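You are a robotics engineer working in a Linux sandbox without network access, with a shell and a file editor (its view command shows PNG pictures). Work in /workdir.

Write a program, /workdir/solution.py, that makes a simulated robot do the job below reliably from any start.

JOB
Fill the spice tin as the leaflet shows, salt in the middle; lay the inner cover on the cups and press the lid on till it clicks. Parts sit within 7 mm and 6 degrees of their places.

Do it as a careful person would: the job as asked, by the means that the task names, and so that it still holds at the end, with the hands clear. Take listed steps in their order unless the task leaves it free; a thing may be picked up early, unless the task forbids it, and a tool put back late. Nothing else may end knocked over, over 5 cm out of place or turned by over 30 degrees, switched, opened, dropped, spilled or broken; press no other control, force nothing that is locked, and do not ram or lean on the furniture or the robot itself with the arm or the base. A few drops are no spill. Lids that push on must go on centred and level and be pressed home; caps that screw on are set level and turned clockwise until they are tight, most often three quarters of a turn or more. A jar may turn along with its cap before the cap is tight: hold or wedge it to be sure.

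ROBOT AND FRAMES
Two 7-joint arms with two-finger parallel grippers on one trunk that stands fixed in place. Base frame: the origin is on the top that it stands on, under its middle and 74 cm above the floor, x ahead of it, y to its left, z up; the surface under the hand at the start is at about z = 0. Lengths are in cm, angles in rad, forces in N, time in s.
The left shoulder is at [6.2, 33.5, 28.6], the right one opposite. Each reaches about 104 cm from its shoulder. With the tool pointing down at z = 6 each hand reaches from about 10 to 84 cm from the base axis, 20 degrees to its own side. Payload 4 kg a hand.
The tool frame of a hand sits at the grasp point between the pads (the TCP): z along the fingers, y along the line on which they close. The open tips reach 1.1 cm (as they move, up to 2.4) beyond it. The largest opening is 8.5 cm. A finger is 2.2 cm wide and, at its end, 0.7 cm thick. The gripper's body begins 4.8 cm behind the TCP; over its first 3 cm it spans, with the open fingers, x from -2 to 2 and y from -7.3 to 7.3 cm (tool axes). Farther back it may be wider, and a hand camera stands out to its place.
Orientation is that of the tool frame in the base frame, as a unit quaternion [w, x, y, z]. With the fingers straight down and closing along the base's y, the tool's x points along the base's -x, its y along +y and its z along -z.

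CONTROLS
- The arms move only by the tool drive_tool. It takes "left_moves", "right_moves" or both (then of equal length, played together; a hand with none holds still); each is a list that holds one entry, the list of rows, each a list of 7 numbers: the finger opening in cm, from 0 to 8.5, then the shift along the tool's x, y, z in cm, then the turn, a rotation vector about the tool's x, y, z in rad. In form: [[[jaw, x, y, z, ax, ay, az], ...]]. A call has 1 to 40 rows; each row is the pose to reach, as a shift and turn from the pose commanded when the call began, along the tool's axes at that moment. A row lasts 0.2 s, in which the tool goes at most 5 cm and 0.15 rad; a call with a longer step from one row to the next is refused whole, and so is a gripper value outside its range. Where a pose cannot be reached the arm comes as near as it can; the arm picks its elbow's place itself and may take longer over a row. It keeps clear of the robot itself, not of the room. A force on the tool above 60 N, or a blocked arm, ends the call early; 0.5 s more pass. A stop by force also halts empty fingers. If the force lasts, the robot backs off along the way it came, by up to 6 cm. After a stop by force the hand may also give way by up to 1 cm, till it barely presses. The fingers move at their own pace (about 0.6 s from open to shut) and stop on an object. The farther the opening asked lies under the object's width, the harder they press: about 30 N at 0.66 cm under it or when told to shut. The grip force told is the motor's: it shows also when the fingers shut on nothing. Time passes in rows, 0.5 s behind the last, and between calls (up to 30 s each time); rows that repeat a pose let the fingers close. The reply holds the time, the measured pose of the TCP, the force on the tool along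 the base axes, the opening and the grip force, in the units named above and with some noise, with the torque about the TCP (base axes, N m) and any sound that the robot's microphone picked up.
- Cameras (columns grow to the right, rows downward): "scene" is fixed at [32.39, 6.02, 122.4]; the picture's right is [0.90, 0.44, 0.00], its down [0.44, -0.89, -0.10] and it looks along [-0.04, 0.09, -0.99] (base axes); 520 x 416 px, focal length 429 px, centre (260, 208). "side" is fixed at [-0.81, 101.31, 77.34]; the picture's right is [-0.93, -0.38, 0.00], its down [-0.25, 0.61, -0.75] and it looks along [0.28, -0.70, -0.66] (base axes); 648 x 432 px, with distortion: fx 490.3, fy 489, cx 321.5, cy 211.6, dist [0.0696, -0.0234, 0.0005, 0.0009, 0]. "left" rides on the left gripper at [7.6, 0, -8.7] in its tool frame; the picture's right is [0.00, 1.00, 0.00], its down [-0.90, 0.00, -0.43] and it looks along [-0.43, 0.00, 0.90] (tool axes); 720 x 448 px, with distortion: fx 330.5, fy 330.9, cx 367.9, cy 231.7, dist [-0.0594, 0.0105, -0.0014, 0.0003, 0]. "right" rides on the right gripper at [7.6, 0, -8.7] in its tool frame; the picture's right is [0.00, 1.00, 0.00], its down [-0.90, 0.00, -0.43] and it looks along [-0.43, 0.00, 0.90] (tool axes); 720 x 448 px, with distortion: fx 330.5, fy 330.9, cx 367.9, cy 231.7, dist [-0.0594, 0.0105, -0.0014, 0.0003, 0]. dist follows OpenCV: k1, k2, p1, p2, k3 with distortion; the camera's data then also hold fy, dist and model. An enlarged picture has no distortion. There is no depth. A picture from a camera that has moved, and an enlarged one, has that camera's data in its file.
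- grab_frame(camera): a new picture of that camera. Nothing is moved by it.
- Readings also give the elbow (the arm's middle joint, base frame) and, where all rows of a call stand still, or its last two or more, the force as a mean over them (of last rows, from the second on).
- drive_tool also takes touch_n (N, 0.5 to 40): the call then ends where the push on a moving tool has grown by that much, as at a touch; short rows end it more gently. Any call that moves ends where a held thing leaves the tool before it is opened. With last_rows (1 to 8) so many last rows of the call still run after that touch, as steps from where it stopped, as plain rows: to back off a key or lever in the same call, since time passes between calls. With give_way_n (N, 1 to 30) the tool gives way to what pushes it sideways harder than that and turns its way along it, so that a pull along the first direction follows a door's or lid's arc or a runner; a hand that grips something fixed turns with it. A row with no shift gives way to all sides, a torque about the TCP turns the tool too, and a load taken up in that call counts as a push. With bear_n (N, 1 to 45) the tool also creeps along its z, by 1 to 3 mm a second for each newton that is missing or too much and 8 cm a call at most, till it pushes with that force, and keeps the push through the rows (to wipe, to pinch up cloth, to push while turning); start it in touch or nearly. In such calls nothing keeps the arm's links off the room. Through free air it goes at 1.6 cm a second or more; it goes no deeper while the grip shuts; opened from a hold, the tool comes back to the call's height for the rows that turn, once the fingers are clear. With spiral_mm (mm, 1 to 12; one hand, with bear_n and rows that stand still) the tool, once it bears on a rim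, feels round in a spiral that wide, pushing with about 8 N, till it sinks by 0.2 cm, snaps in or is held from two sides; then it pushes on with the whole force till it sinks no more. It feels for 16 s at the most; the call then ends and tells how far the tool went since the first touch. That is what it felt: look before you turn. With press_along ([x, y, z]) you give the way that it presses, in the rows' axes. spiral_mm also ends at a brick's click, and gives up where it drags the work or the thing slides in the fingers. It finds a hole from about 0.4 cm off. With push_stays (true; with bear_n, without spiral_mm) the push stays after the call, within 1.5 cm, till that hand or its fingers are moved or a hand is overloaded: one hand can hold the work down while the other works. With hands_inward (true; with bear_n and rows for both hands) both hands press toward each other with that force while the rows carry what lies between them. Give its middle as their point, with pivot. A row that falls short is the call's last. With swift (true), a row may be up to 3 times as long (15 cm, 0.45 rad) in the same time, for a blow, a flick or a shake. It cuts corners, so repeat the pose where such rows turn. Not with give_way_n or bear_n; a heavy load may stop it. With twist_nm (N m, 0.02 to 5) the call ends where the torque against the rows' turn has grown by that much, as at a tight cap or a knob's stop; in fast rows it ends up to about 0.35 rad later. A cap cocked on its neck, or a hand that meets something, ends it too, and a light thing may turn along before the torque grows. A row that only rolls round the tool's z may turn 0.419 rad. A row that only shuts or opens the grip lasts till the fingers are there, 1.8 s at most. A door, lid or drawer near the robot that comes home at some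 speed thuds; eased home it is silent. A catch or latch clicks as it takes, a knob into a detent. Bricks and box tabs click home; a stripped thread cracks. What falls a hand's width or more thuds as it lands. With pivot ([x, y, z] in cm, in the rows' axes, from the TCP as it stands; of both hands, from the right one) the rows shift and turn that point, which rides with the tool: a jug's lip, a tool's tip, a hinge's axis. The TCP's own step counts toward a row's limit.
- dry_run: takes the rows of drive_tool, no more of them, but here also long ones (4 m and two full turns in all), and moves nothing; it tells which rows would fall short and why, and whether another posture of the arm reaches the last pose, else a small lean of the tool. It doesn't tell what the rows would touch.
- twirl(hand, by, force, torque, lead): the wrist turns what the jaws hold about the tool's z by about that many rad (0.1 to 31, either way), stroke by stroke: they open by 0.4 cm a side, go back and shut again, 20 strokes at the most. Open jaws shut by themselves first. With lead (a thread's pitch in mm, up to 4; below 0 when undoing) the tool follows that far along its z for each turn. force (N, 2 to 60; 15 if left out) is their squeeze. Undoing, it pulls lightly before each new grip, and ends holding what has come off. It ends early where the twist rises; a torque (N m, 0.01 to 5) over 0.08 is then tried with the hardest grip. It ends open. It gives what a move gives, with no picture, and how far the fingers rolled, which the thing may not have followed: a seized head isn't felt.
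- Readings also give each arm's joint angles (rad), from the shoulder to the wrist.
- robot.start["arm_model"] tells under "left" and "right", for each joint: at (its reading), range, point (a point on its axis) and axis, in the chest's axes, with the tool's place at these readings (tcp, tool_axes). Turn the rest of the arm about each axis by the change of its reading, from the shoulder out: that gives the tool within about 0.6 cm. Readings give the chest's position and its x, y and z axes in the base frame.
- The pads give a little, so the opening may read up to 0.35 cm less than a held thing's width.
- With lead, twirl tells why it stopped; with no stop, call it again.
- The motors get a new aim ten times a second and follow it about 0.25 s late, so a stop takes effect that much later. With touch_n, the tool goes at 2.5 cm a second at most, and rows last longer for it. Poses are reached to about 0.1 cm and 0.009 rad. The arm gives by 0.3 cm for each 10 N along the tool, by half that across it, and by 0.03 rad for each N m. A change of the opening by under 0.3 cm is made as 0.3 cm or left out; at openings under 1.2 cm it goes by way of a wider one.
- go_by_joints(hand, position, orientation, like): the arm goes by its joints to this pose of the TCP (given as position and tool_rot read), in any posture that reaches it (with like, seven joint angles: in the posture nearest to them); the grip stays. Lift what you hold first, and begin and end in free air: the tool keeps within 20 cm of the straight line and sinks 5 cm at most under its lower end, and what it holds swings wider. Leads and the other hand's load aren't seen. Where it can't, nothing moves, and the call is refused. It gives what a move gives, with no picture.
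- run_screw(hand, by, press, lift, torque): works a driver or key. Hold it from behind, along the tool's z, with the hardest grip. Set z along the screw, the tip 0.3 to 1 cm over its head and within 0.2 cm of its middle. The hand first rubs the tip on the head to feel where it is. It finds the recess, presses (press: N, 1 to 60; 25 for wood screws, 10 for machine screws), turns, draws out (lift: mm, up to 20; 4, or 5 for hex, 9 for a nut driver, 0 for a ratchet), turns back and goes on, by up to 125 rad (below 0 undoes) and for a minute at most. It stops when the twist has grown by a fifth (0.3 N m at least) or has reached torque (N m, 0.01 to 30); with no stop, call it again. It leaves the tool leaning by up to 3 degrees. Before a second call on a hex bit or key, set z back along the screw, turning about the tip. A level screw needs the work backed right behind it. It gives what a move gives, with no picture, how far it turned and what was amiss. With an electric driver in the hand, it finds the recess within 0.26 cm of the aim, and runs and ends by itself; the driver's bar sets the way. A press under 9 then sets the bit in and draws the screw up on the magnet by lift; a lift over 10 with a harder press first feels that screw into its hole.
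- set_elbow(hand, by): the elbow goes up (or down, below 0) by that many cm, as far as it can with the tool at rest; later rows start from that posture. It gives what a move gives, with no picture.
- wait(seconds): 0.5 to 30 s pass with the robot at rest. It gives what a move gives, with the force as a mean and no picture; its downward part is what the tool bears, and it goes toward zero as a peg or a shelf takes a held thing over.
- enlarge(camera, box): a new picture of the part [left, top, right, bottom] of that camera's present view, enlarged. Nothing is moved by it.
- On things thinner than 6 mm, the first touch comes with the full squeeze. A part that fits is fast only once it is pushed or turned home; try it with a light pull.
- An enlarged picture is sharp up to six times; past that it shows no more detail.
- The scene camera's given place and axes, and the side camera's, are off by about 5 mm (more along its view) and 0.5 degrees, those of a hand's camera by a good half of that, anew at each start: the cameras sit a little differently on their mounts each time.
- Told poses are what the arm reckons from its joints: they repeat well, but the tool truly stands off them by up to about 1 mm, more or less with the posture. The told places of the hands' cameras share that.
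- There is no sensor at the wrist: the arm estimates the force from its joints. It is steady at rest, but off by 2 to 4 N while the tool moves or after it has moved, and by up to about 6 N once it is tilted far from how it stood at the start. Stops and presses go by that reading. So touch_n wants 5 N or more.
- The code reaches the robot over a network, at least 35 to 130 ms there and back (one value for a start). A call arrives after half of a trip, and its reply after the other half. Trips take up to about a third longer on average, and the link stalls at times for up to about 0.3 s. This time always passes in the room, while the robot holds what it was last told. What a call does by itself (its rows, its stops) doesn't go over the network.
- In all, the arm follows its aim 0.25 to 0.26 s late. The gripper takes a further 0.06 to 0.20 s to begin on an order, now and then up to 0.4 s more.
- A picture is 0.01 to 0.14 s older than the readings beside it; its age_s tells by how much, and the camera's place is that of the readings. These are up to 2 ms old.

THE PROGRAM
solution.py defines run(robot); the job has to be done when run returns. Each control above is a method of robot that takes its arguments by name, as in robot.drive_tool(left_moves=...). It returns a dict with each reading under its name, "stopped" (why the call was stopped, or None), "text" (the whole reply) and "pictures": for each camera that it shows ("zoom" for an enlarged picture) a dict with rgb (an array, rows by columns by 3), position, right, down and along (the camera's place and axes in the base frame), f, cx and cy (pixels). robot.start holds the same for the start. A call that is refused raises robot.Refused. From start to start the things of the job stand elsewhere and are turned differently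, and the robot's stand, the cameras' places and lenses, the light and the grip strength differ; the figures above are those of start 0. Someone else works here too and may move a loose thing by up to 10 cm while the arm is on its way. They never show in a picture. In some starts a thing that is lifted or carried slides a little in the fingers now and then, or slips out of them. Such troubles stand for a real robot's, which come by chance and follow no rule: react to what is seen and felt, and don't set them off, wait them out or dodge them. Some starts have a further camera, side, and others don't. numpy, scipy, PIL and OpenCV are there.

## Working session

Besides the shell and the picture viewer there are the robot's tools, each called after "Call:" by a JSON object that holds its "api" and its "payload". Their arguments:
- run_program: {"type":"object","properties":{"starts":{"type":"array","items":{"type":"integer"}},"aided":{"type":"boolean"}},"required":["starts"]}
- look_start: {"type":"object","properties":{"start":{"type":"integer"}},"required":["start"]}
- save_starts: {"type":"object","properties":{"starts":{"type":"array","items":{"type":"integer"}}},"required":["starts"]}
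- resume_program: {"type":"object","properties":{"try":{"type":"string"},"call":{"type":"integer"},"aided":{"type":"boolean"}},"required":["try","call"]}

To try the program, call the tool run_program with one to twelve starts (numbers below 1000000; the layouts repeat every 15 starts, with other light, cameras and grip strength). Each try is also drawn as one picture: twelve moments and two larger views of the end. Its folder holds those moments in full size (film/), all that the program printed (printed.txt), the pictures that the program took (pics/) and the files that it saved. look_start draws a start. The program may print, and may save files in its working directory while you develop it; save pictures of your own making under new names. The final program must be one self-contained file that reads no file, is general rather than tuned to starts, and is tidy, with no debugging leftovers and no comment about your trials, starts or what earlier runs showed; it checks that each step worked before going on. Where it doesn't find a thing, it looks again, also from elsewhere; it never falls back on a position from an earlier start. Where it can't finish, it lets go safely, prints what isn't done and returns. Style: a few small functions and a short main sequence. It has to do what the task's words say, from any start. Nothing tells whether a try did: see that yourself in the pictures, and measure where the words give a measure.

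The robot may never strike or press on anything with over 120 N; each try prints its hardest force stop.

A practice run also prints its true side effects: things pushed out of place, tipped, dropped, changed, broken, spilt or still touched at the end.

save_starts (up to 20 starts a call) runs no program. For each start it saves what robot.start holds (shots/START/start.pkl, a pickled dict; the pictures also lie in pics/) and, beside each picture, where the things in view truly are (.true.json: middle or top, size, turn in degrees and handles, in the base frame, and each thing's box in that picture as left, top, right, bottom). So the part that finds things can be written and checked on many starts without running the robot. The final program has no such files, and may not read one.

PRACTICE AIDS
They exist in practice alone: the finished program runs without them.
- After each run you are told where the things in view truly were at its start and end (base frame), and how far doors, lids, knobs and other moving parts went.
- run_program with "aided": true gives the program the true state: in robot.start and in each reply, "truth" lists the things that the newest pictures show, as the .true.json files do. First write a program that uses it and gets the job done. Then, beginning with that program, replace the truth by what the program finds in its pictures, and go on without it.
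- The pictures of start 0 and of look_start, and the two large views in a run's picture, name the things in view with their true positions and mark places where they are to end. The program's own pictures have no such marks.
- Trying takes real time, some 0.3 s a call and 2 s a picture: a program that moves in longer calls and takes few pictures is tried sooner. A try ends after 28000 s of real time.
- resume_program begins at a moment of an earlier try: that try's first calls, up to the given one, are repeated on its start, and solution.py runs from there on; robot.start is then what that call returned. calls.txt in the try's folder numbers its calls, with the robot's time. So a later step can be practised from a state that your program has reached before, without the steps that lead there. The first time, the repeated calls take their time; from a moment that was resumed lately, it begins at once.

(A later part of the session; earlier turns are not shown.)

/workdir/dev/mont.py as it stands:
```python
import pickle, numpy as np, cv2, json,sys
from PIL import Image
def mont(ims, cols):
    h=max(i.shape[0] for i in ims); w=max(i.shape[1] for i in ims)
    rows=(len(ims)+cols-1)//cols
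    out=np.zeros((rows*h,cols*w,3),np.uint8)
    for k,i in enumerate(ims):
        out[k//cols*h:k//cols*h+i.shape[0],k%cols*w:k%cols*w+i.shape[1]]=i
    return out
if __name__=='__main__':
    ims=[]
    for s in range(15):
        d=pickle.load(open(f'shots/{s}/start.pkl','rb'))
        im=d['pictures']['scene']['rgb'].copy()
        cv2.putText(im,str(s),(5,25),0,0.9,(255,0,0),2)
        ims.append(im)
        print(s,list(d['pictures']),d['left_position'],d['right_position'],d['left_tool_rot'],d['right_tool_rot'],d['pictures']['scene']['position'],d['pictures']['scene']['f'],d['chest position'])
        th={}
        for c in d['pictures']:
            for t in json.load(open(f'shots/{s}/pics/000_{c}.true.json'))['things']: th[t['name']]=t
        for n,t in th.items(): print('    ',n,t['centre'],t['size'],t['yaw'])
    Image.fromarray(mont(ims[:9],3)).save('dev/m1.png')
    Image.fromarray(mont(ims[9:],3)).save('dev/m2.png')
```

```bash
cd /workdir/dev; cat wrap.py; echo ------; cat drop.py; echo ------; cat plan_all.py; echo -----; cat lay.py; echo ----; cat lg.sh; echo ----; cat pv.py; echo ----; cat off.py; echo ---; cat ed.py; echo; cat crop.py
```

```text
# ---------------------------------------------------------------- development wrapper
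import pickle as _pickle, traceback as _tb, sys as _sys
_TRUE = {"spice tin": "tin", "inner cover": "cover", "window lid": "lid", "mustard seed cup": "mustard", **{n + " cup": n for n in CUPS}}
_L = dict(txt=[], pics=[], truth={}, clock=0, events=[])
np.set_printoptions(suppress=True, precision=2)
def _log(*a): _L["txt"].append(f"{_L['clock']:6.1f} " + " ".join(map(str, a)))
def _where():
    f, names = _sys._getframe(), []
    while f:
        if f.f_code.co_name in ("find", "calibrate", "inspect", "pick_up", "let_go", "set_down", "set_into_tin", "reseat", "press_home", "rescue", "search_at", "park", "survey", "free_hands"): names.append(f.f_code.co_name)
        f = f.f_back
    return "<".join(names)
_call = Room.call
def _logged_call(self, control, **kw):
    r = _call(self, control, **kw); _L["room"] = self
    _L["clock"] = r.get("clock", _L["clock"]); _L["n"] = _L.get("n", 0) + 1
    for t in r.get("truth", []):
        if t["name"] in _TRUE: _L["truth"][_TRUE[t["name"]]] = t
    if control in ("drive_tool", "set_elbow"):
        h = self.hands["left_moves" in kw or kw.get("hand") == "left"]
        if control == "set_elbow": _log("ELBOW"); _L["elbow"] = _L.get("elbow", 0) + 1
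        extra = [l[:110] for l in r["text"].split("\n") if not l.startswith(("clock", "left", "right", "chest"))]
        _log(f"#{_L['n']}", _where(), h.side, h.pose(), "w", h.read("grip_width"), "gf", h.read("finger_force"), "F", h.read("wrist_force"), "q", h.read("joint angles").round(1), "el %.0f" % ((h.read("elbow") - h.shoulder)[:2] @ unit(angle(h.wrist(h.pose())) + np.pi / 2)), extra or "")
    elif control == "dry_run":
        if "every row" not in r["text"]: _log("DRY", _where(), r["text"][:260]); _L["events"].append("dry")
    elif control == "grab_frame":
        p = dict(r["pictures"][kw["camera"]]); p["rgb"] = cv2.imencode(".jpg", p["rgb"][..., ::-1], [1, 95])[1]
        _L["pics"].append(dict(label=_where(), cam=kw["camera"], pic=p, truth=dict(_L["truth"]), clock=_L["clock"], shift={h.side: h.rotation().apply(h.camera_shift) for h in self.hands}))
        _log(f"#{_L['n']} pic", len(_L["pics"]) - 1, kw["camera"], _where())
    return r
Room.call = _logged_call
_fit = fit_circle
def fit_circle(pic, shape, xy, z, *a):
    c, r, q = _fit(pic, shape, xy, z, *a)
    near = [(norm(np.array(t["centre"][:2]) - c), n) for n, t in _L["truth"].items() if SHAPES[n] is shape]
    n = min(near)[1] if near else "?"
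    _log("   FIT", _where(), n, c, f"dr {r - shape.edge_radius:.2f} q {q:.2f} moved {norm(c - xy):.2f} err", c - _L["truth"][n]["centre"][:2] if near else "")
    return c, r, q
_init = Trouble.__init__
def _trouble(self, *a):
    _init(self, *a); _log("TROUBLE", _where(), *a); _L["events"].append(f"{_L['clock']:.0f}s {a[0]}")
Trouble.__init__ = _trouble
_assemble, _slide, _cal, _fit_lie, _rescue, _take = assemble, reseat, calibrate, fit_lie, rescue, take_hold
def assemble(room, names):
    _assemble(room, names); T = _L["truth"]; name = names[-1]
    _log("PLACED", name, "seen", room.at[name] - room.at["tin"] - room.slot(name), "true", np.subtract(T[name]["centre"], T["tin"]["centre"])[:2] - room.slot(name) if name in T and "tin" in T else "")
def _true(name):
    t = _L["truth"].get(name); return f"true {t['centre']} tilt {t['tilt']}" if t else ""
def fit_lie(pics, shape, xy, vacant):
    lie, match = _fit_lie(pics, shape, xy, vacant); name = _sys._getframe(1).f_locals["name"]
    _log("LIE", name, lie, "tilt %.0f match %.2f" % (np.degrees(np.arccos(lie[5])), match), _true(name)); return lie, match
def rescue(room, name):
    lie, top = room.fallen[name]
    _log("RESCUE", name, lie, top, _true(name)); _L["events"].append(f"{_L['clock']:.0f}s RESCUE {name} tilt {np.degrees(np.arccos(lie[5])):.0f} r {norm(lie[:2] - room.at['tin']):.0f} z {lie[2]:.0f}" + (" nomouth" if top is None else ""))
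    _rescue(room, name)
def take_hold(hand, name, pad_z, lean):
    _log("HOLD", name, hand.pose(), "rest %.2f %.2f" % (pad_z, lean)); return _take(hand, name, pad_z, lean)
def reseat(room, name):
    _log("SLIDE", name, room.at[name] - room.seat(name)); _L["events"].append(f"reseat {name} {norm(room.at[name] - room.seat(name)):.2f}"); return _slide(room, name)
def calibrate(hand):
    _cal(hand); _log("CAL", hand.side, hand.camera_shift)
_run = run
def run(robot):
    try: _run(robot)
    except Exception as e: _log(_tb.format_exc()); print(_tb.format_exc()[-700:] if type(e).__name__ != "_Stop" else "")
    open("log.txt", "w").write("\n".join(_L["txt"]) + "\n"); _pickle.dump(_L["pics"], open("pics.pkl", "wb"))
    print("events:", [e for e in _L["events"] if e != "dry"], "dry", _L["events"].count("dry"), "elbow", _L.get("elbow", 0))
------


# ---------------------------------------------------------------- development only: let go near the tin to make test cases
import os as _os
_rng, _dropped = np.random.default_rng(), set()
_drive = Hand.drive
def _in(name):
    f = _sys._getframe()
    while f:
        if f.f_code.co_name == name: return True
        f = f.f_back
def _dropping_drive(self, rows, **options):
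    name = self.load
    if name and name not in _dropped and _in("travel") and _in("set_into_tin"):
        if "plan" not in _L: _L["plan"] = _PLAN()
        d = norm((self.read("position") + self.rotation().apply(np.array(rows)[:, 1:4]))[:, :2] - self.room.at["tin"])
        limit = _rng.uniform(4, 12.5) if name in CUPS else _rng.uniform(1, 18)
        k = np.flatnonzero(d < max(limit, d[-1] + 0.05 if d[-1] < 7 else 0))
        if len(k) and name in _L["plan"]:
            _dropped.add(name); k = k[0]
            rows = [[r[0] + 2.2 * (i >= k)] + r[1:] for i, r in enumerate(rows[:k + 3])]
            self.room.call("drive_tool", **{f"{self.side}_moves": [rows]})
            self.room.call("wait", seconds=1.5)
            self.room.call("grab_frame", camera=self.side); self.room.call("grab_frame", camera="scene")
            _L["events"].append(f"DROP {name} at {d[k]:.0f}"); _L["dropped"] = name
            rows = [[self.jaw, 0, 0, 0, 0, 0, 0]] * 3
    return _drive(self, rows, **options)
Hand.drive = _dropping_drive
------
def _PLAN():
    return PARTS
-----


# ---------------------------------------------------------------- development only: lay cups on their sides to make test cases
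_laid, _pick = set(), pick_up
def pick_up(hand, name, poses, costs):
    _pick(hand, name, poses, costs)
    if name in CUPS and name not in _laid:
        _laid.add(name); lean = hand.load_rest[1]
        hand.load_rest = (4.0, -1.15 + min(lean, 0.0))
        set_down(hand); hand.room.lost.add(name); _L["events"].append(f"LAID {name}")
        raise Trouble("laid")
----
#!/bin/bash
# lg.sh run t0 t1 : compact log
awk -v a=$2 -v b=$3 '$1+0>=a && $1+0<=b' /workdir/runs/$1/log.txt | sed -e 's/calibrate<calibrate/cal/; s/slide_cup<slide_cup/slide/; s/ gf [0-9.]*//; s/  */ /g' | cut -c1-${4:-200}
----
import sys,pickle,cv2,numpy as np
from mont import mont
from PIL import Image
def load(run):
    P=pickle.load(open(f'/workdir/runs/{run}/pics.pkl','rb'))
    for p in P:
        p['pic']['rgb']=cv2.imdecode(p['pic']['rgb'],1)[...,::-1].copy()
        if p['cam'] in p['shift']: p['pic']['position']=np.array(p['pic']['position'])+p['shift'][p['cam']]
    return P
if __name__=='__main__':
    P=load(sys.argv[1]); sc=float(sys.argv[2]); cols=int(sys.argv[3]); ims=[]
    for k in map(int,sys.argv[4:]):
        i=cv2.resize(P[k]['pic']['rgb'],(int(720*sc),int(448*sc)),interpolation=cv2.INTER_AREA); cv2.putText(i,f"{k} {P[k]['label']}",(4,16),0,0.55,(255,0,0),2); ims.append(i)
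    Image.fromarray(mont(ims,cols)).save('/workdir/dev/m1.png')
----
import pickle,json,glob,numpy as np,time
import main; from main import *
np.set_printoptions(suppress=True,precision=2,linewidth=170)
TRUE={"spice tin":"tin","inner cover":"cover","window lid":"lid","mustard seed cup":"mustard",**{n+" cup":n for n in CUPS}}
class Fake:
    class Refused(Exception): pass
def room_of(s):
    r=Fake(); r.start=pickle.load(open(f'../shots/{s}/start.pkl','rb')); room=Room(r)
    for f in glob.glob(f'../shots/{s}/pics/*.true.json'):
        for t in json.load(open(f))['things']:
            if t['name'] in TRUE: room.at[TRUE[t['name']]]=np.array(t['centre'][:2])
    pairs=np.array(list(itertools.combinations(room.at.values(),2)))
    room.free_spots=np.unique(np.linspace(pairs[:,0],pairs[:,1],12).reshape(-1,2).round(),axis=0)
    return room
def place(h,pose):
    pose=np.array(pose,float); h.room.readings[f'{h.side}_position']=pose[:3]; h.room.readings[f'{h.side}_tool_rot']=np.roll(Rotation.from_matrix(axes(pose)).as_quat(),1)
---
class Ed:
    def __init__(s,f='main.py'): s.f=f; s.t=open(f).read()
    def rep(s,a,b):
        assert s.t.count(a)==1,(s.t.count(a),a)
        s.t=s.t.replace(a,b)
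    def save(s): open(s.f,'w').write(s.t)

import sys,pickle,glob
from pose3d import *; from pv import load, mont, Image
ims=[]
for run in sys.argv[1:]:
    c=pickle.load(open(f'../runs/{run}/case.pkl','rb')); P=[p for p in load(run) if p['cam']!='scene'][-4:]
    t=P[-1]['truth'][c['name']]; print(run,c['name'],t, c['last'])
    for p in P:
        u,v=project(p['pic'],np.array([t['centre']])); 
        ims.append(cv2.resize(cv2.getRectSubPix(p['pic']['rgb'],(130,130),(float(u[0]),float(v[0]))),(260,260),interpolation=cv2.INTER_CUBIC))
Image.fromarray(mont(ims,4)).save('m1.png')
```

```bash
cd /workdir/runs; for s in 46 48 49 51; do echo "=== $s"; grep -E "LIE|RESCUE|HOLD|TROUBLE|PLACED|SLIDE" 026_start$s/log.txt | cut -c1-190 | head -75; done
```

```text
=== 46
  68.2 HOLD coriander [25.85  4.4   5.32 -1.31 -0.  ] rest 3.90 0.00
  79.8 TROUBLE set_into_tin the coriander is not in the fingers
 102.8 HOLD coriander [26.77  5.52  5.31  1.05 -0.01] rest 3.90 0.00
 122.6 PLACED coriander seen [-0.03 -0.06] true [ 0.01 -0.  ]
 138.3 HOLD chilli [30.32 35.24  5.38  1.04 -0.  ] rest 3.90 0.00
 149.4 TROUBLE set_into_tin the chilli is not in the fingers
 169.4 LIE chilli [33.72 24.5   7.06  0.   -0.81  0.59] tilt 54 match 0.70 true [33.8, 24.5, 7.0] tilt 56
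 186.5 LIE chilli [33.82 24.43  7.05  0.04 -0.81  0.59] tilt 54 match 0.68 true [33.8, 24.5, 7.0] tilt 56
 186.5 RESCUE chilli [33.82 24.43  7.05  0.04 -0.81  0.59] [ 0.04 -0.81  0.59] true [33.8, 24.5, 7.0] tilt 56
 208.2 HOLD chilli [33.94 22.64  8.8  -1.52  0.7 ] rest 3.40 -0.24
 232.2 SLIDE coriander [-0.36 -0.3 ]
 265.1 HOLD chilli [26.03  3.    5.3  -1.05 -0.  ] rest 3.90 0.00
 286.0 PLACED chilli seen [-0.21 -0.2 ] true [-0.2  -0.31]
 300.1 TROUBLE pick_up the turmeric is not where it was
 311.2 HOLD turmeric [12.21 22.17  5.23  1.31 -0.2 ] rest 3.90 -0.20
 335.7 HOLD turmeric [15.11 13.97  5.32  1.31  0.  ] rest 3.90 0.00
 346.7 TROUBLE set_into_tin the turmeric is not in the fingers
 365.0 LIE turmeric [27.67 17.57  3.01  0.76  0.65  0.02] tilt 89 match 0.69 true [27.6, 17.5, 3.3] tilt 90
 381.4 LIE turmeric [27.75 17.55  3.04  0.76  0.65  0.04] tilt 88 match 0.63 true [27.6, 17.5, 3.3] tilt 90
 381.4 RESCUE turmeric [27.75 17.55  3.04  0.76  0.65  0.04] None true [27.6, 17.5, 3.3] tilt 90
 403.2 HOLD turmeric [27.55 17.25  4.51  0.7  -0.1 ] rest 2.85 -0.06
 440.6 LIE turmeric [26.    3.14  2.63  0.51  0.86  0.03] tilt 88 match 0.64 true [25.9, 3.2, 2.9] tilt 90
 459.9 LIE turmeric [26.03  3.18  2.65  0.48  0.88  0.05] tilt 87 match 0.68 true [25.9, 3.2, 2.9] tilt 90
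 459.9 RESCUE turmeric [26.03  3.18  2.65  0.48  0.88  0.05] None true [25.9, 3.2, 2.9] tilt 90
 480.5 HOLD turmeric [26.71  4.21  4.08  1.07  0.  ] rest 2.85 0.05
 516.5 LIE turmeric [25.7   1.84  2.61  0.52  0.85  0.03] tilt 88 match 0.67 true [25.6, 1.9, 2.8] tilt 90
 535.2 LIE turmeric [25.72  1.8   2.56 -0.52 -0.85  0.  ] tilt 90 match 0.69 true [25.6, 1.9, 2.8] tilt 90
 535.2 RESCUE turmeric [25.72  1.8   2.56 -0.52 -0.85  0.  ] None true [25.6, 1.9, 2.8] tilt 90
 567.0 HOLD turmeric [25.86  2.03  3.99 -2.12 -0.  ] rest 2.85 0.00
 604.7 LIE turmeric [26.24  3.03  2.7  -0.5   0.86  0.06] tilt 87 match 0.69 true [26.3, 3.0, 2.9] tilt 90
 630.0 LIE turmeric [26.17  3.04  2.64 -0.49  0.87  0.09] tilt 85 match 0.72 true [26.3, 3.0, 2.9] tilt 90
 630.0 RESCUE turmeric [26.17  3.04  2.64 -0.49  0.87  0.09] None true [26.3, 3.0, 2.9] tilt 90
 654.8 HOLD turmeric [26.33  2.74  4.03  2.08 -0.  ] rest 2.85 0.09
 694.5 LIE turmeric [26.18  3.28  2.57  0.52  0.85  0.03] tilt 88 match 0.65 true [26.1, 3.3, 2.9] tilt 90
 712.7 LIE turmeric [26.15  3.25  2.61  0.51  0.86  0.03] tilt 88 match 0.68 true [26.1, 3.3, 2.9] tilt 90
 712.7 RESCUE turmeric [26.15  3.25  2.61  0.51  0.86  0.03] None true [26.1, 3.3, 2.9] tilt 90
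 734.6 HOLD turmeric [26.76  4.24  4.    1.03  0.  ] rest 2.85 0.03
 769.9 LIE turmeric [25.55  1.93  2.64  0.51  0.86  0.02] tilt 89 match 0.67 true [25.4, 2.0, 2.9] tilt 90
 788.2 LIE turmeric [25.51  1.94  2.62  0.51  0.86  0.02] tilt 89 match 0.68 true [25.4, 2.0, 2.9] tilt 90
 788.2 RESCUE turmeric [25.51  1.94  2.62  0.51  0.86  0.02] None true [25.4, 2.0, 2.9] tilt 90
 822.5 HOLD turmeric [26.01  2.97  4.07 -2.1  -0.01] rest 2.85 -0.02
 859.9 LIE turmeric [26.51  2.08  2.68 -0.51  0.86  0.03] tilt 88 match 0.67 true [26.6, 2.0, 2.8] tilt 90
 887.5 LIE turmeric [26.46  2.06  2.66 -0.49  0.87  0.05] tilt 87 match 0.72 true [26.6, 2.0, 2.8] tilt 90
 887.5 RESCUE turmeric [26.46  2.06  2.66 -0.49  0.87  0.05] None true [26.6, 2.0, 2.8] tilt 90
 913.4 HOLD turmeric [25.87  3.07  4.08  2.09  0.  ] rest 2.85 0.05
 950.9 LIE turmeric [25.44  1.89  2.67  0.5   0.87  0.02] tilt 89 match 0.67 true [25.4, 1.9, 2.8] tilt 90
 969.4 LIE turmeric [25.47  1.91  2.58  0.48  0.88  0.03] tilt 88 match 0.69 true [25.4, 1.9, 2.8] tilt 90
 969.4 RESCUE turmeric [25.47  1.91  2.58  0.48  0.88  0.03] None true [25.4, 1.9, 2.8] tilt 90
1002.8 HOLD turmeric [26.07  2.93  3.93 -2.08 -0.  ] rest 2.85 -0.03
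1039.8 LIE turmeric [26.47  1.97  2.75 -0.53  0.85  0.04] tilt 87 match 0.68 true [26.6, 1.9, 2.9] tilt 90
1065.0 LIE turmeric [26.45  2.02  2.72 -0.51  0.86  0.06] tilt 87 match 0.72 true [26.6, 1.9, 2.9] tilt 90
1065.0 RESCUE turmeric [26.45  2.02  2.72 -0.51  0.86  0.06] None true [26.6, 1.9, 2.9] tilt 90
1081.3 HOLD turmeric [25.9   3.05  4.19 -1.04  0.  ] rest 2.85 -0.06
1116.7 LIE turmeric [27.26  2.4   2.71 -0.51  0.86  0.06] tilt 87 match 0.66 true [27.4, 2.3, 2.9] tilt 90
1141.3 LIE turmeric [27.32  2.44  2.66 -0.52  0.85  0.07] tilt 86 match 0.71 true [27.4, 2.3, 2.9] tilt 90
1141.3 RESCUE turmeric [27.32  2.44  2.66 -0.52  0.85  0.07] None true [27.4, 2.3, 2.9] tilt 90
1164.8 HOLD turmeric [26.66  3.38  4.15  2.12 -0.  ] rest 2.85 0.07
1204.1 LIE turmeric [25.36  1.73  2.61  0.51  0.86  0.02] tilt 89 match 0.68 true [25.3, 1.8, 2.9] tilt 90
1223.1 LIE turmeric [25.35  1.72  2.59  0.52  0.85  0.02] tilt 89 match 0.70 true [25.3, 1.8, 2.9] tilt 90
1223.1 RESCUE turmeric [25.35  1.72  2.59  0.52  0.85  0.02] None true [25.3, 1.8, 2.9] tilt 90
1243.2 HOLD turmeric [25.19  1.47  3.98  1.03  0.  ] rest 2.85 0.02
1278.9 LIE turmeric [26.47  3.05  2.6   0.51  0.86  0.02] tilt 89 match 0.65 true [26.4, 3.1, 2.8] tilt 90
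1297.8 LIE turmeric [26.5   3.07  2.58  0.49  0.87  0.03] tilt 88 match 0.67 true [26.4, 3.1, 2.8] tilt 90
1297.8 RESCUE turmeric [26.5   3.07  2.58  0.49  0.87  0.03] None true [26.4, 3.1, 2.8] tilt 90
1320.2 HOLD turmeric [27.02  4.03  4.01  1.05  0.  ] rest 2.85 0.03
1355.8 LIE turmeric [25.98  1.66  2.65  0.5   0.86  0.03] tilt 88 match 0.66 true [25.9, 1.7, 2.9] tilt 90
1373.8 LIE turmeric [25.97  1.68  2.66  0.49  0.87  0.05] tilt 87 match 0.68 true [25.9, 1.7, 2.9] tilt 90
1373.8 RESCUE turmeric [25.97  1.68  2.66  0.49  0.87  0.05] None true [25.9, 1.7, 2.9] tilt 90
1397.7 HOLD turmeric [26.6   2.67  4.07  1.05  0.  ] rest 2.85 0.05
1432.9 LIE turmeric [25.31  2.08  2.59  0.5   0.87  0.03] tilt 88 match 0.66 true [25.2, 2.1, 2.9] tilt 90
1451.0 LIE turmeric [25.23  2.1   2.66  0.51  0.86  0.03] tilt 88 match 0.68 true [25.2, 2.1, 2.9] tilt 90
1451.0 RESCUE turmeric [25.23  2.1   2.66  0.51  0.86  0.03] None true [25.2, 2.1, 2.9] tilt 90
1471.7 HOLD turmeric [25.18  1.89  4.04  1.04 -0.  ] rest 2.85 0.03
1507.9 LIE turmeric [26.15  3.2   2.59  0.51  0.86  0.04] tilt 88 match 0.65 true [26.0, 3.2, 2.9] tilt 90
1526.3 LIE turmeric [26.13  3.22  2.64  0.51  0.86  0.04] tilt 88 match 0.69 true [26.0, 3.2, 2.9] tilt 90
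=== 48
  65.7 HOLD coriander [35.13  4.46  5.25 -0.78  0.01] rest 3.90 0.00
  76.3 TROUBLE set_into_tin the coriander is not in the fingers
  95.0 LIE coriander [33.17 15.59  3.06 -0.47  0.88  0.03] tilt 88 match 0.65 true [33.3, 15.6, 3.3] tilt 90
 118.8 LIE coriander [33.17 15.67  3.05 -0.46  0.88  0.06] tilt 87 match 0.60 true [33.3, 15.6, 3.3] tilt 90
 118.8 RESCUE coriander [33.17 15.67  3.05 -0.46  0.88  0.06] [-0.46  0.88  0.06] true [33.3, 15.6, 3.3] tilt 90
 144.2 HOLD coriander [32.77 16.29  3.97 -1.09 -0.8 ] rest 2.00 0.72
 189.2 HOLD coriander [35.07  0.87  5.28 -0.79  0.  ] rest 3.90 0.00
 212.5 PLACED coriander seen [-0.25  0.02] true [-0.22  0.02]
 223.8 HOLD chilli [33.7  35.27  5.32  1.31 -0.01] rest 3.90 0.00
 235.2 TROUBLE set_into_tin the chilli is not in the fingers
 254.2 LIE chilli [33.05 14.57  3.02  0.62 -0.78  0.04] tilt 88 match 0.56 true [33.1, 14.7, 3.2] tilt 90
 271.5 LIE chilli [33.09 14.59  3.04  0.64 -0.77  0.06] tilt 87 match 0.53 true [33.1, 14.7, 3.2] tilt 90
 271.5 RESCUE chilli [33.09 14.59  3.04  0.64 -0.77  0.06] None true [33.1, 14.7, 3.2] tilt 90
 293.3 HOLD chilli [32.89 14.92  4.46 -1.14 -0.1 ] rest 2.85 -0.04
 327.6 LIE chilli [35.13  0.63  2.73  0.51 -0.86  0.03] tilt 88 match 0.63 true [35.2, 0.7, 2.8] tilt 90
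 346.8 LIE chilli [35.13  0.62  2.65  0.5  -0.86  0.05] tilt 87 match 0.66 true [35.2, 0.7, 2.8] tilt 90
 346.8 RESCUE chilli [35.13  0.62  2.65  0.5  -0.86  0.05] None true [35.2, 0.7, 2.8] tilt 90
 367.7 HOLD chilli [35.6  -0.31  4.11 -1.04 -0.1 ] rest 2.85 -0.05
 375.9 TROUBLE set_down<rescue<rescue the chilli is not in the fingers
 397.0 LIE chilli [34.38  1.31  2.65  0.64 -0.76  0.05] tilt 87 match 0.69 true [34.4, 1.4, 2.8] tilt 90
 415.5 LIE chilli [34.37  1.34  2.7   0.65 -0.75  0.05] tilt 87 match 0.70 true [34.4, 1.4, 2.8] tilt 90
 415.5 RESCUE chilli [34.37  1.34  2.7   0.65 -0.75  0.05] None true [34.4, 1.4, 2.8] tilt 90
 437.4 HOLD chilli [34.27  1.44  4.09 -0.85  0.  ] rest 2.85 0.05
 471.6 LIE chilli [35.02  0.9   2.71  0.46 -0.89  0.02] tilt 89 match 0.65 true [35.1, 1.0, 2.9] tilt 90
 490.9 LIE chilli [35.07  0.88  2.7   0.49 -0.87  0.04] tilt 87 match 0.67 true [35.1, 1.0, 2.9] tilt 90
 490.9 RESCUE chilli [35.07  0.88  2.7   0.49 -0.87  0.04] [ 0.49 -0.87  0.04] true [35.1, 1.0, 2.9] tilt 90
 514.6 HOLD chilli [36.08 -0.82  3.83 -1.06  0.7 ] rest 3.40 -0.83
 548.5 SLIDE coriander [-0.54 -0.29]
 570.0 SLIDE coriander [-0.86  0.08]
 605.1 HOLD chilli [34.97  0.68  5.3  -0.79 -0.  ] rest 3.90 0.00
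 624.6 PLACED chilli seen [-0.05  0.06] true [0.   0.03]
 634.2 HOLD turmeric [22.31  4.15  5.29 -1.05 -0.  ] rest 3.90 0.00
 644.8 TROUBLE set_into_tin the turmeric is not in the fingers
 651.0 PLACED turmeric seen [0.01 0.05] true [0.02 0.11]
 661.3 HOLD cumin [13.04  6.98  5.33 -1.83 -0.  ] rest 3.90 0.00
 672.2 TROUBLE set_into_tin the cumin is not in the fingers
 687.0 LIE cumin [26.31 19.    2.92  0.16  0.99  0.03] tilt 88 match 0.57 true [26.3, 19.0, 3.2] tilt 90
 704.4 LIE cumin [26.25 19.04  3.06  0.18  0.98  0.04] tilt 88 match 0.56 true [26.3, 19.0, 3.2] tilt 90
 704.4 RESCUE cumin [26.25 19.04  3.06  0.18  0.98  0.04] [0.18 0.98 0.04] true [26.3, 19.0, 3.2] tilt 90
 724.0 TROUBLE rescue<rescue something is in the way of the grip on the cumin
 744.9 LIE cumin [26.38 19.03  3.02  0.19  0.98  0.04] tilt 88 match 0.56 true [26.4, 19.0, 3.3] tilt 90
 763.1 LIE cumin [26.28 19.02  3.04  0.19  0.98  0.04] tilt 88 match 0.57 true [26.4, 19.0, 3.3] tilt 90
 763.1 RESCUE cumin [26.28 19.02  3.04  0.19  0.98  0.04] [0.19 0.98 0.04] true [26.4, 19.0, 3.3] tilt 90
 784.1 TROUBLE rescue<rescue something is in the way of the grip on the cumin
 806.7 LIE cumin [26.33 18.96  3.09  0.17  0.98  0.01] tilt 89 match 0.58 true [26.4, 19.0, 3.3] tilt 90
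 826.1 LIE cumin [26.29 19.04  3.03  0.18  0.98  0.04] tilt 88 match 0.56 true [26.4, 19.0, 3.3] tilt 90
 826.1 RESCUE cumin [26.29 19.04  3.03  0.18  0.98  0.04] [0.18 0.98 0.04] true [26.4, 19.0, 3.3] tilt 90
 850.2 TROUBLE rescue<rescue something is in the way of the grip on the cumin
 871.4 LIE cumin [26.41 18.95  3.16  0.18  0.98  0.03] tilt 89 match 0.55 true [26.4, 19.0, 3.3] tilt 90
 891.7 LIE cumin [26.42 18.96  3.11  0.17  0.99  0.03] tilt 88 match 0.56 true [26.4, 19.0, 3.3] tilt 90
 891.7 RESCUE cumin [26.42 18.96  3.11  0.17  0.99  0.03] [0.17 0.99 0.03] true [26.4, 19.0, 3.3] tilt 90
 912.2 TROUBLE rescue<rescue something is in the way of the grip on the cumin
 935.0 LIE cumin [26.45 19.    3.1   0.17  0.98  0.04] tilt 88 match 0.55 true [26.4, 19.0, 3.3] tilt 90
 953.3 LIE cumin [26.42 18.97  3.04  0.19  0.98  0.04] tilt 88 match 0.58 true [26.4, 19.0, 3.3] tilt 90
 953.3 RESCUE cumin [26.42 18.97  3.04  0.19  0.98  0.04] [0.19 0.98 0.04] true [26.4, 19.0, 3.3] tilt 90
 976.5 TROUBLE rescue<rescue something is in the way of the grip on the cumin
 998.4 LIE cumin [26.35 18.99  2.97  0.17  0.99  0.03] tilt 88 match 0.58 true [26.4, 19.0, 3.3] tilt 90
1016.6 LIE cumin [26.33 18.99  3.06  0.16  0.99  0.03] tilt 88 match 0.58 true [26.4, 19.0, 3.3] tilt 90
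1016.6 RESCUE cumin [26.33 18.99  3.06  0.16  0.99  0.03] [0.16 0.99 0.03] true [26.4, 19.0, 3.3] tilt 90
1030.2 TROUBLE rescue<rescue something is in the way of the grip on the cumin
1046.9 LIE cumin [26.39 19.13  3.02  0.17  0.98  0.07] tilt 86 match 0.62 true [26.4, 19.0, 3.3] tilt 90
1063.5 LIE cumin [26.27 19.16  3.03  0.21  0.98  0.07] tilt 86 match 0.60 true [26.4, 19.0, 3.3] tilt 90
1063.5 RESCUE cumin [26.27 19.16  3.03  0.21  0.98  0.07] [0.21 0.98 0.07] true [26.4, 19.0, 3.3] tilt 90
1087.5 TROUBLE rescue<rescue something is in the way of the grip on the cumin
1110.5 LIE cumin [26.48 18.9   3.03  0.19  0.98  0.03] tilt 88 match 0.54 true [26.4, 19.0, 3.3] tilt 90
1129.8 LIE cumin [26.45 18.93  3.06  0.18  0.98  0.03] tilt 89 match 0.57 true [26.4, 19.0, 3.3] tilt 90
1129.8 RESCUE cumin [26.45 18.93  3.06  0.18  0.98  0.03] [0.18 0.98 0.03] true [26.4, 19.0, 3.3] tilt 90
1151.8 TROUBLE rescue<rescue something is in the way of the grip on the cumin
1173.0 LIE cumin [26.53 18.93  3.06  0.17  0.98  0.02] tilt 89 match 0.57 true [26.4, 19.0, 3.3] tilt 90
1192.3 LIE cumin [26.47 18.95  3.09  0.18  0.98  0.03] tilt 88 match 0.57 true [26.4, 19.0, 3.3] tilt 90
1192.3 RESCUE cumin [26.47 18.95  3.09  0.18  0.98  0.03] [0.18 0.98 0.03] true [26.4, 19.0, 3.3] tilt 90
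1212.6 TROUBLE rescue<rescue something is in the way of the grip on the cumin
1234.3 LIE cumin [26.4  18.97  3.04  0.18  0.98  0.02] tilt 89 match 0.58 true [26.4, 19.0, 3.3] tilt 90
1252.9 LIE cumin [26.31 18.98  3.06  0.18  0.98  0.01] tilt 89 match 0.57 true [26.4, 19.0, 3.3] tilt 90
1252.9 RESCUE cumin [26.31 18.98  3.06  0.18  0.98  0.01] [0.18 0.98 0.01] true [26.4, 19.0, 3.3] tilt 90
=== 49
  69.1 HOLD coriander [33.69  3.11  5.26 -0.79  0.  ] rest 3.90 0.00
  80.8 TROUBLE set_into_tin the coriander is not in the fingers
  88.2 SLIDE coriander [-0.3  -9.94]
 116.3 SLIDE coriander [-0.18 -9.77]
 144.4 PLACED coriander seen [-0.07  0.  ] true [-0.05  0.03]
 156.8 HOLD chilli [34.56 34.1   5.33  1.57  0.  ] rest 3.90 0.00
 167.6 TROUBLE set_into_tin the chilli is not in the fingers
 186.8 LIE chilli [47.37 27.91  7.48  0.14 -0.32  0.94] tilt 20 match 0.44 true [39.8, 40.1, 2.3] tilt 180
 204.1 LIE chilli [47.25 27.89  7.56  0.12 -0.37  0.92] tilt 23 match 0.37 true [39.8, 40.1, 2.3] tilt 180
 233.4 LIE chilli [45.99 38.92  7.44 -0.26  0.63  0.73] tilt 43 match 0.37 true [39.8, 40.1, 2.3] tilt 180
 261.1 LIE chilli [31.38 25.56  6.03 -0.69  0.06  0.72] tilt 44 match 0.40 true [39.8, 40.1, 2.3] tilt 180
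 286.8 LIE chilli [48.72 17.57  8.55 -0.99 -0.14  0.01] tilt 89 match 0.39 true [39.8, 40.1, 2.3] tilt 180
 317.3 LIE chilli [49.42 26.2  10.04 -0.97 -0.13  0.21] tilt 78 match 0.36 true [39.8, 40.1, 2.3] tilt 180
 341.3 LIE chilli [16.15 45.05  5.04 -0.16 -0.12  0.98] tilt 12 match 0.38 true [39.8, 40.1, 2.3] tilt 180
 365.4 LIE chilli [43.06 34.89  2.73  0.99  0.12  0.02] tilt 89 match 0.40 true [39.8, 40.1, 2.3] tilt 180
 401.7 LIE chilli [27.03 20.47  3.51 -0.1  -0.73  0.68] tilt 47 match 0.37 true [39.8, 40.1, 2.3] tilt 180
 429.2 LIE chilli [50.49  9.05  7.55 -0.02  0.68  0.73] tilt 43 match 0.34 true [39.8, 40.1, 2.3] tilt 180
 453.1 LIE chilli [25.94 46.72  7.55  0.31  0.66  0.69] tilt 46 match 0.31 true [39.8, 40.1, 2.3] tilt 180
 453.1 TROUBLE search_at<find neither hand gets there
 490.2 LIE chilli [38.16  9.29  6.66 -0.36 -0.81  0.46] tilt 63 match 0.31 true [39.8, 40.1, 2.3] tilt 180
 490.2 TROUBLE search_at<find neither hand gets there
 523.3 LIE chilli [15.39 63.37 10.32 -0.02  0.62  0.78] tilt 39 match 0.29 true [39.8, 40.1, 2.3] tilt 180
 546.1 LIE chilli [46.6  47.24  8.22  0.14 -0.99  0.1 ] tilt 84 match 0.36 true [39.8, 40.1, 2.3] tilt 180
 586.0 LIE chilli [0.72 1.4  4.24 0.21 0.36 0.91] tilt 25 match 0.39 true [39.8, 40.1, 2.3] tilt 180
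 586.0 TROUBLE search_at<find neither hand gets there
 617.7 LIE chilli [26.06 -0.13  4.33 -0.39 -0.19  0.9 ] tilt 25 match 0.35 true [39.8, 40.1, 2.3] tilt 180
 646.1 LIE chilli [50.76  7.44  7.68  0.14 -0.61  0.78] tilt 39 match 0.34 true [39.8, 40.1, 2.3] tilt 180
 646.1 TROUBLE search_at<find neither hand gets there
 646.1 TROUBLE search_at<find neither hand gets there
 687.9 LIE chilli [-8.78 58.96  6.1   1.   -0.03  0.08] tilt 85 match 0.31 true [39.8, 40.1, 2.3] tilt 180
 717.1 LIE chilli [54.63 49.74  3.27  0.09 -0.81  0.57] tilt 55 match 0.27 true [39.8, 40.1, 2.3] tilt 180
 748.9 LIE chilli [ 4.5  -0.21 10.15  0.09  0.89  0.44] tilt 64 match 0.39 true [39.8, 40.1, 2.3] tilt 180
 774.9 LIE chilli [54.17 -2.6  10.54  0.77 -0.22  0.6 ] tilt 53 match 0.48 true [39.8, 40.1, 2.3] tilt 180
 794.1 LIE chilli [50.12 -6.8  11.9   0.69 -0.18  0.7 ] tilt 46 match 0.47 true [39.8, 40.1, 2.3] tilt 180
=== 51
  77.4 HOLD coriander [20.76  3.69  5.23  1.31 -0.  ] rest 3.90 0.00
  87.4 TROUBLE set_into_tin the coriander is not in the fingers
  93.1 SLIDE coriander [ -5.74 -10.2 ]
 116.9 PLACED coriander seen [ 0.09 -0.13] true [ 0.01 -0.1 ]
 132.5 HOLD chilli [34.84 36.14  5.29 -0.    0.  ] rest 3.90 0.00
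 142.1 TROUBLE set_into_tin the chilli is not in the fingers
 161.4 LIE chilli [35.38 26.13  9.8  -0.01  0.    1.  ] tilt 1 match 0.65 true [35.4, 26.0, 9.7] tilt 0
 187.6 LIE chilli [35.34 26.18  9.8  -0.   -0.02  1.  ] tilt 1 match 0.65 true [35.4, 26.0, 9.7] tilt 0
 187.6 RESCUE chilli [35.34 26.18  9.8  -0.   -0.02  1.  ] [-0.   -0.02  1.  ] true [35.4, 26.0, 9.7] tilt 0
 200.2 HOLD chilli [35.31 26.14 12.36 -0.22 -0.  ] rest 3.40 -0.00
 232.1 HOLD chilli [35.14 36.13  5.29  0.27  0.  ] rest 3.90 0.00
 251.3 PLACED chilli seen [ 0.03 -0.11] true [ 0.   -0.11]
 267.7 HOLD turmeric [11.72 12.56  5.27  1.57 -0.  ] rest 3.90 0.00
 278.0 TROUBLE set_into_tin the turmeric is not in the fingers
 294.2 HOLD turmeric [18.5  10.72  5.33  0.79 -0.  ] rest 3.90 0.00
 315.4 PLACED turmeric seen [-0.22 -0.09] true [-0.21 -0.11]
 333.4 HOLD cumin [11.06  0.82  5.36 -0.26 -0.  ] rest 3.90 0.00
 345.5 TROUBLE set_into_tin the cumin is not in the fingers
 359.6 LIE cumin [24.68 12.18  9.7   0.    0.    1.  ] tilt 0 match 0.72 true [24.7, 12.2, 9.7] tilt 0
 378.6 LIE cumin [24.66 12.2   9.69  0.01  0.01  1.  ] tilt 1 match 0.72 true [24.7, 12.2, 9.7] tilt 0
 378.6 RESCUE cumin [24.66 12.2   9.69  0.01  0.01  1.  ] [0.01 0.01 1.  ] true [24.7, 12.2, 9.7] tilt 0
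 393.3 HOLD cumin [24.64 12.18 10.84 -1.66  0.  ] rest 2.00 0.01
 425.5 HOLD cumin [16.02  7.18  5.36 -1.31 -0.  ] rest 3.90 0.00
 447.3 SLIDE cumin [-0.11  0.1 ]
 472.4 SLIDE cumin [-0.4   0.26]
 495.8 PLACED cumin seen [0.02 0.07] true [-0.01  0.1 ]
 513.7 HOLD fennel [21.59 35.36  5.31  1.83 -0.2 ] rest 3.90 -0.20
 538.2 HOLD fennel [14.02  8.03  5.29  1.3   0.01] rest 3.90 0.00
 549.5 TROUBLE set_into_tin the fennel is not in the fingers
 563.5 LIE fennel [25.79 23.08  2.86 -0.82 -0.57  0.02] tilt 89 match 0.51 true [25.9, 23.1, 3.2] tilt 90
 580.0 LIE fennel [26.04 23.16  3.05  0.84  0.55  0.07] tilt 86 match 0.48 true [25.9, 23.1, 3.2] tilt 90
 580.0 RESCUE fennel [26.04 23.16  3.05  0.84  0.55  0.07] [0.84 0.55 0.07] true [25.9, 23.1, 3.2] tilt 90
 603.3 HOLD fennel [27.53 24.17  4.3   0.58  0.5 ] rest 3.40 -1.00
 631.5 LIE fennel [26.08 22.88  3.02  0.78  0.63  0.04] tilt 88 match 0.68 true [26.0, 22.7, 3.2] tilt 90
 650.1 LIE fennel [26.12 22.91  2.98  0.78  0.62  0.07] tilt 86 match 0.65 true [26.0, 22.7, 3.2] tilt 90
 650.1 RESCUE fennel [26.12 22.91  2.98  0.78  0.62  0.07] [0.78 0.62 0.07] true [26.0, 22.7, 3.2] tilt 90
 670.7 HOLD fennel [27.39 23.96  4.42  0.67  0.5 ] rest 3.40 -1.00
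 684.5 TROUBLE set_down<rescue<rescue the fennel is not in the fingers
 705.2 LIE fennel [19.21 17.9   2.98  0.74  0.67  0.06] tilt 86 match 0.60 true [19.2, 17.7, 3.2] tilt 90
 723.8 LIE fennel [19.22 17.89  3.04  0.74  0.67  0.07] tilt 86 match 0.58 true [19.2, 17.7, 3.2] tilt 90
 723.8 RESCUE fennel [19.22 17.89  3.04  0.74  0.67  0.07] [0.74 0.67 0.07] true [19.2, 17.7, 3.2] tilt 90
 740.7 TROUBLE rescue<rescue something is in the way of the grip on the fennel
 758.4 LIE fennel [19.25 17.94  3.02  0.76  0.64  0.06] tilt 87 match 0.65 true [19.2, 17.7, 3.3] tilt 90
 775.7 LIE fennel [19.24 17.9   3.08  0.75  0.66  0.07] tilt 86 match 0.63 true [19.2, 17.7, 3.3] tilt 90
 775.7 RESCUE fennel [19.24 17.9   3.08  0.75  0.66  0.07] [0.75 0.66 0.07] true [19.2, 17.7, 3.3] tilt 90
 797.0 TROUBLE rescue<rescue something is in the way of the grip on the fennel
 818.7 LIE fennel [19.17 17.73  3.17 -0.72 -0.69  0.  ] tilt 90 match 0.65 true [19.2, 17.7, 3.3] tilt 90
 837.3 LIE fennel [19.2  17.85  3.14  0.74  0.67  0.05] tilt 87 match 0.63 true [19.2, 17.7, 3.3] tilt 90
 837.3 RESCUE fennel [19.2  17.85  3.14  0.74  0.67  0.05] [0.74 0.67 0.05] true [19.2, 17.7, 3.3] tilt 90
 855.2 HOLD fennel [20.61 19.2   4.45  0.74  0.7 ] rest 3.40 -0.82
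 868.8 TROUBLE set_down<rescue<rescue the fennel is not in the fingers
 887.9 LIE fennel [18.37 14.89  3.1   0.57  0.82  0.06] tilt 87 match 0.59 true [18.3, 14.7, 3.3] tilt 90
 911.0 LIE fennel [18.37 14.91  3.1   0.57  0.82  0.05] tilt 87 match 0.61 true [18.3, 14.7, 3.3] tilt 90
 911.0 RESCUE fennel [18.37 14.91  3.1   0.57  0.82  0.05] [0.57 0.82 0.05] true [18.3, 14.7, 3.3] tilt 90
 936.1 TROUBLE rescue<rescue something is in the way of the grip on the fennel
 957.7 LIE fennel [18.35 14.51  3.05  0.56  0.83  0.02] tilt 89 match 0.58 true [18.4, 14.5, 3.3] tilt 90
 976.7 LIE fennel [18.42 14.56  3.1   0.55  0.83  0.06] tilt 87 match 0.59 true [18.4, 14.5, 3.3] tilt 90
 976.7 RESCUE fennel [18.42 14.56  3.1   0.55  0.83  0.06] [0.55 0.83 0.06] true [18.4, 14.5, 3.3] tilt 90
 997.9 HOLD fennel [19.48 16.11  4.28  0.98  0.61] rest 3.40 -0.92
1006.4 TROUBLE rescue<rescue the fennel is not in the fingers
1026.2 LIE fennel [17.47 11.13  2.84 -0.22  0.97  0.08] tilt 85 match 0.53 true [17.7, 11.1, 3.2] tilt 90
1047.0 LIE fennel [17.6  11.03  2.99 -0.27  0.96  0.05] tilt 87 match 0.45 true [17.7, 11.1, 3.2] tilt 90
1073.9 LIE fennel [17.4   6.83  8.97 -0.32  0.23  0.92] tilt 23 match 0.59 true [17.7, 11.1, 3.2] tilt 90
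1090.9 LIE fennel [18.53  6.03  7.31  0.76 -0.65  0.02] tilt 89 match 0.52 true [17.7, 11.1, 3.2] tilt 90
1090.9 RESCUE fennel [18.53  6.03  7.31  0.76 -0.65  0.02] None true [17.7, 11.1, 3.2] tilt 90
1111.3 HOLD fennel [19.44  5.3   8.73 -0.71 -0.  ] rest 2.85 0.02
1112.7 TROUBLE rescue<rescue the fennel is not in the fingers
1133.5 LIE fennel [18.08 11.93  2.84 -0.26  0.96  0.08] tilt 86 match 0.44 true [18.2, 11.7, 3.2] tilt 90
1155.9 LIE fennel [29.39  8.94  6.09 -0.33 -0.92  0.2 ] tilt 78 match 0.41 true [18.2, 11.7, 3.2] tilt 90
1184.9 LIE fennel [0.56 1.22 4.12 0.16 0.59 0.79] tilt 38 match 0.43 true [18.2, 11.7, 3.2] tilt 90
1218.5 LIE fennel [ 4.04  0.11  9.37 -0.   -0.8   0.6 ] tilt 53 match 0.40 true [18.2, 11.7, 3.2] tilt 90
1251.9 LIE fennel [23.79  3.31  3.4   0.02  0.5   0.86] tilt 30 match 0.32 true [18.2, 11.7, 3.2] tilt 90
1277.1 LIE fennel [18.29 11.53  3.16 -0.18  0.23  0.95] tilt 17 match 0.45 true [18.2, 11.7, 3.2] tilt 90
1296.5 LIE fennel [18.05 11.62  2.93 -0.24  0.97  0.04] tilt 87 match 0.44 true [18.2, 11.7, 3.2] tilt 90
1321.5 LIE fennel [23.65  3.9   4.33  0.33  0.46  0.82] tilt 35 match 0.40 true [18.2, 11.7, 3.2] tilt 90
```

```bash
cd /workdir/dev; grep -E " pic |LIE|RESCUE" ../runs/026_start46/log.txt | awk '$1>405 && $1<540' | cut -c1-120; grep -E " pic |LIE|RESCUE" ../runs/026_start48/log.txt | awk '$1>300 && $1<495' | cut -c1-120
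```

```text
 420.4 #232 pic 64 scene find
 424.3 #235 pic 65 right search_at<find
 430.0 #238 pic 66 right search_at<find
 440.6 #242 pic 67 right search_at<find
 440.6 LIE turmeric [26.    3.14  2.63  0.51  0.86  0.03] tilt 88 match 0.64 true [25.9, 3.2, 2.9] tilt 90
 452.4 #245 pic 68 right search_at<find
 459.9 #249 pic 69 right search_at<find
 459.9 LIE turmeric [26.03  3.18  2.65  0.48  0.88  0.05] tilt 87 match 0.68 true [25.9, 3.2, 2.9] tilt 90
 459.9 RESCUE turmeric [26.03  3.18  2.65  0.48  0.88  0.05] None true [25.9, 3.2, 2.9] tilt 90
 496.7 #261 pic 70 scene find
 500.1 #264 pic 71 right search_at<find
 505.9 #267 pic 72 right search_at<find
 516.5 #271 pic 73 right search_at<find
 516.5 LIE turmeric [25.7   1.84  2.61  0.52  0.85  0.03] tilt 88 match 0.67 true [25.6, 1.9, 2.8] tilt 90
 527.6 #274 pic 74 right search_at<find
 535.2 #278 pic 75 right search_at<find
 535.2 LIE turmeric [25.72  1.8   2.56 -0.52 -0.85  0.  ] tilt 90 match 0.69 true [25.6, 1.9, 2.8] tilt 90
 535.2 RESCUE turmeric [25.72  1.8   2.56 -0.52 -0.85  0.  ] None true [25.6, 1.9, 2.8] tilt 90
 308.5 #153 pic 42 scene find
 311.8 #156 pic 43 left search_at<find
 317.4 #159 pic 44 left search_at<find
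 327.6 #163 pic 45 left search_at<find
 327.6 LIE chilli [35.13  0.63  2.73  0.51 -0.86  0.03] tilt 88 match 0.63 true [35.2, 0.7, 2.8] tilt 90
 339.4 #166 pic 46 left search_at<find
 346.8 #170 pic 47 left search_at<find
 346.8 LIE chilli [35.13  0.62  2.65  0.5  -0.86  0.05] tilt 87 match 0.66 true [35.2, 0.7, 2.8] tilt 90
 346.8 RESCUE chilli [35.13  0.62  2.65  0.5  -0.86  0.05] None true [35.2, 0.7, 2.8] tilt 90
 377.8 #181 pic 48 scene find
 381.1 #184 pic 49 left search_at<find
 386.6 #187 pic 50 left search_at<find
 397.0 #191 pic 51 left search_at<find
 397.0 LIE chilli [34.38  1.31  2.65  0.64 -0.76  0.05] tilt 87 match 0.69 true [34.4, 1.4, 2.8] tilt 90
 408.4 #194 pic 52 left search_at<find
 415.5 #198 pic 53 left search_at<find
 415.5 LIE chilli [34.37  1.34  2.7   0.65 -0.75  0.05] tilt 87 match 0.70 true [34.4, 1.4, 2.8] tilt 90
 415.5 RESCUE chilli [34.37  1.34  2.7   0.65 -0.75  0.05] None true [34.4, 1.4, 2.8] tilt 90
 452.6 #211 pic 54 scene find
 455.9 #214 pic 55 left search_at<find
 461.4 #217 pic 56 left search_at<find
 471.6 #221 pic 57 left search_at<find
 471.6 LIE chilli [35.02  0.9   2.71  0.46 -0.89  0.02] tilt 89 match 0.65 true [35.1, 1.0, 2.9] tilt 90
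 483.0 #224 pic 58 left search_at<find
 490.9 #228 pic 59 left search_at<find
 490.9 LIE chilli [35.07  0.88  2.7   0.49 -0.87  0.04] tilt 87 match 0.67 true [35.1, 1.0, 2.9] tilt 90
 490.9 RESCUE chilli [35.07  0.88  2.7   0.49 -0.87  0.04] [ 0.49 -0.87  0.04] true [35.1, 1.0, 2.9] tilt 90
```

```bash
cd /workdir/dev; python3 pv.py 026_start46 0.7 3 65 66 67 68 69 74; cp m1.png m2.png; python3 pv.py 026_start48 0.7 3 43 44 45 46 47 59
```

```text
(no output)
```

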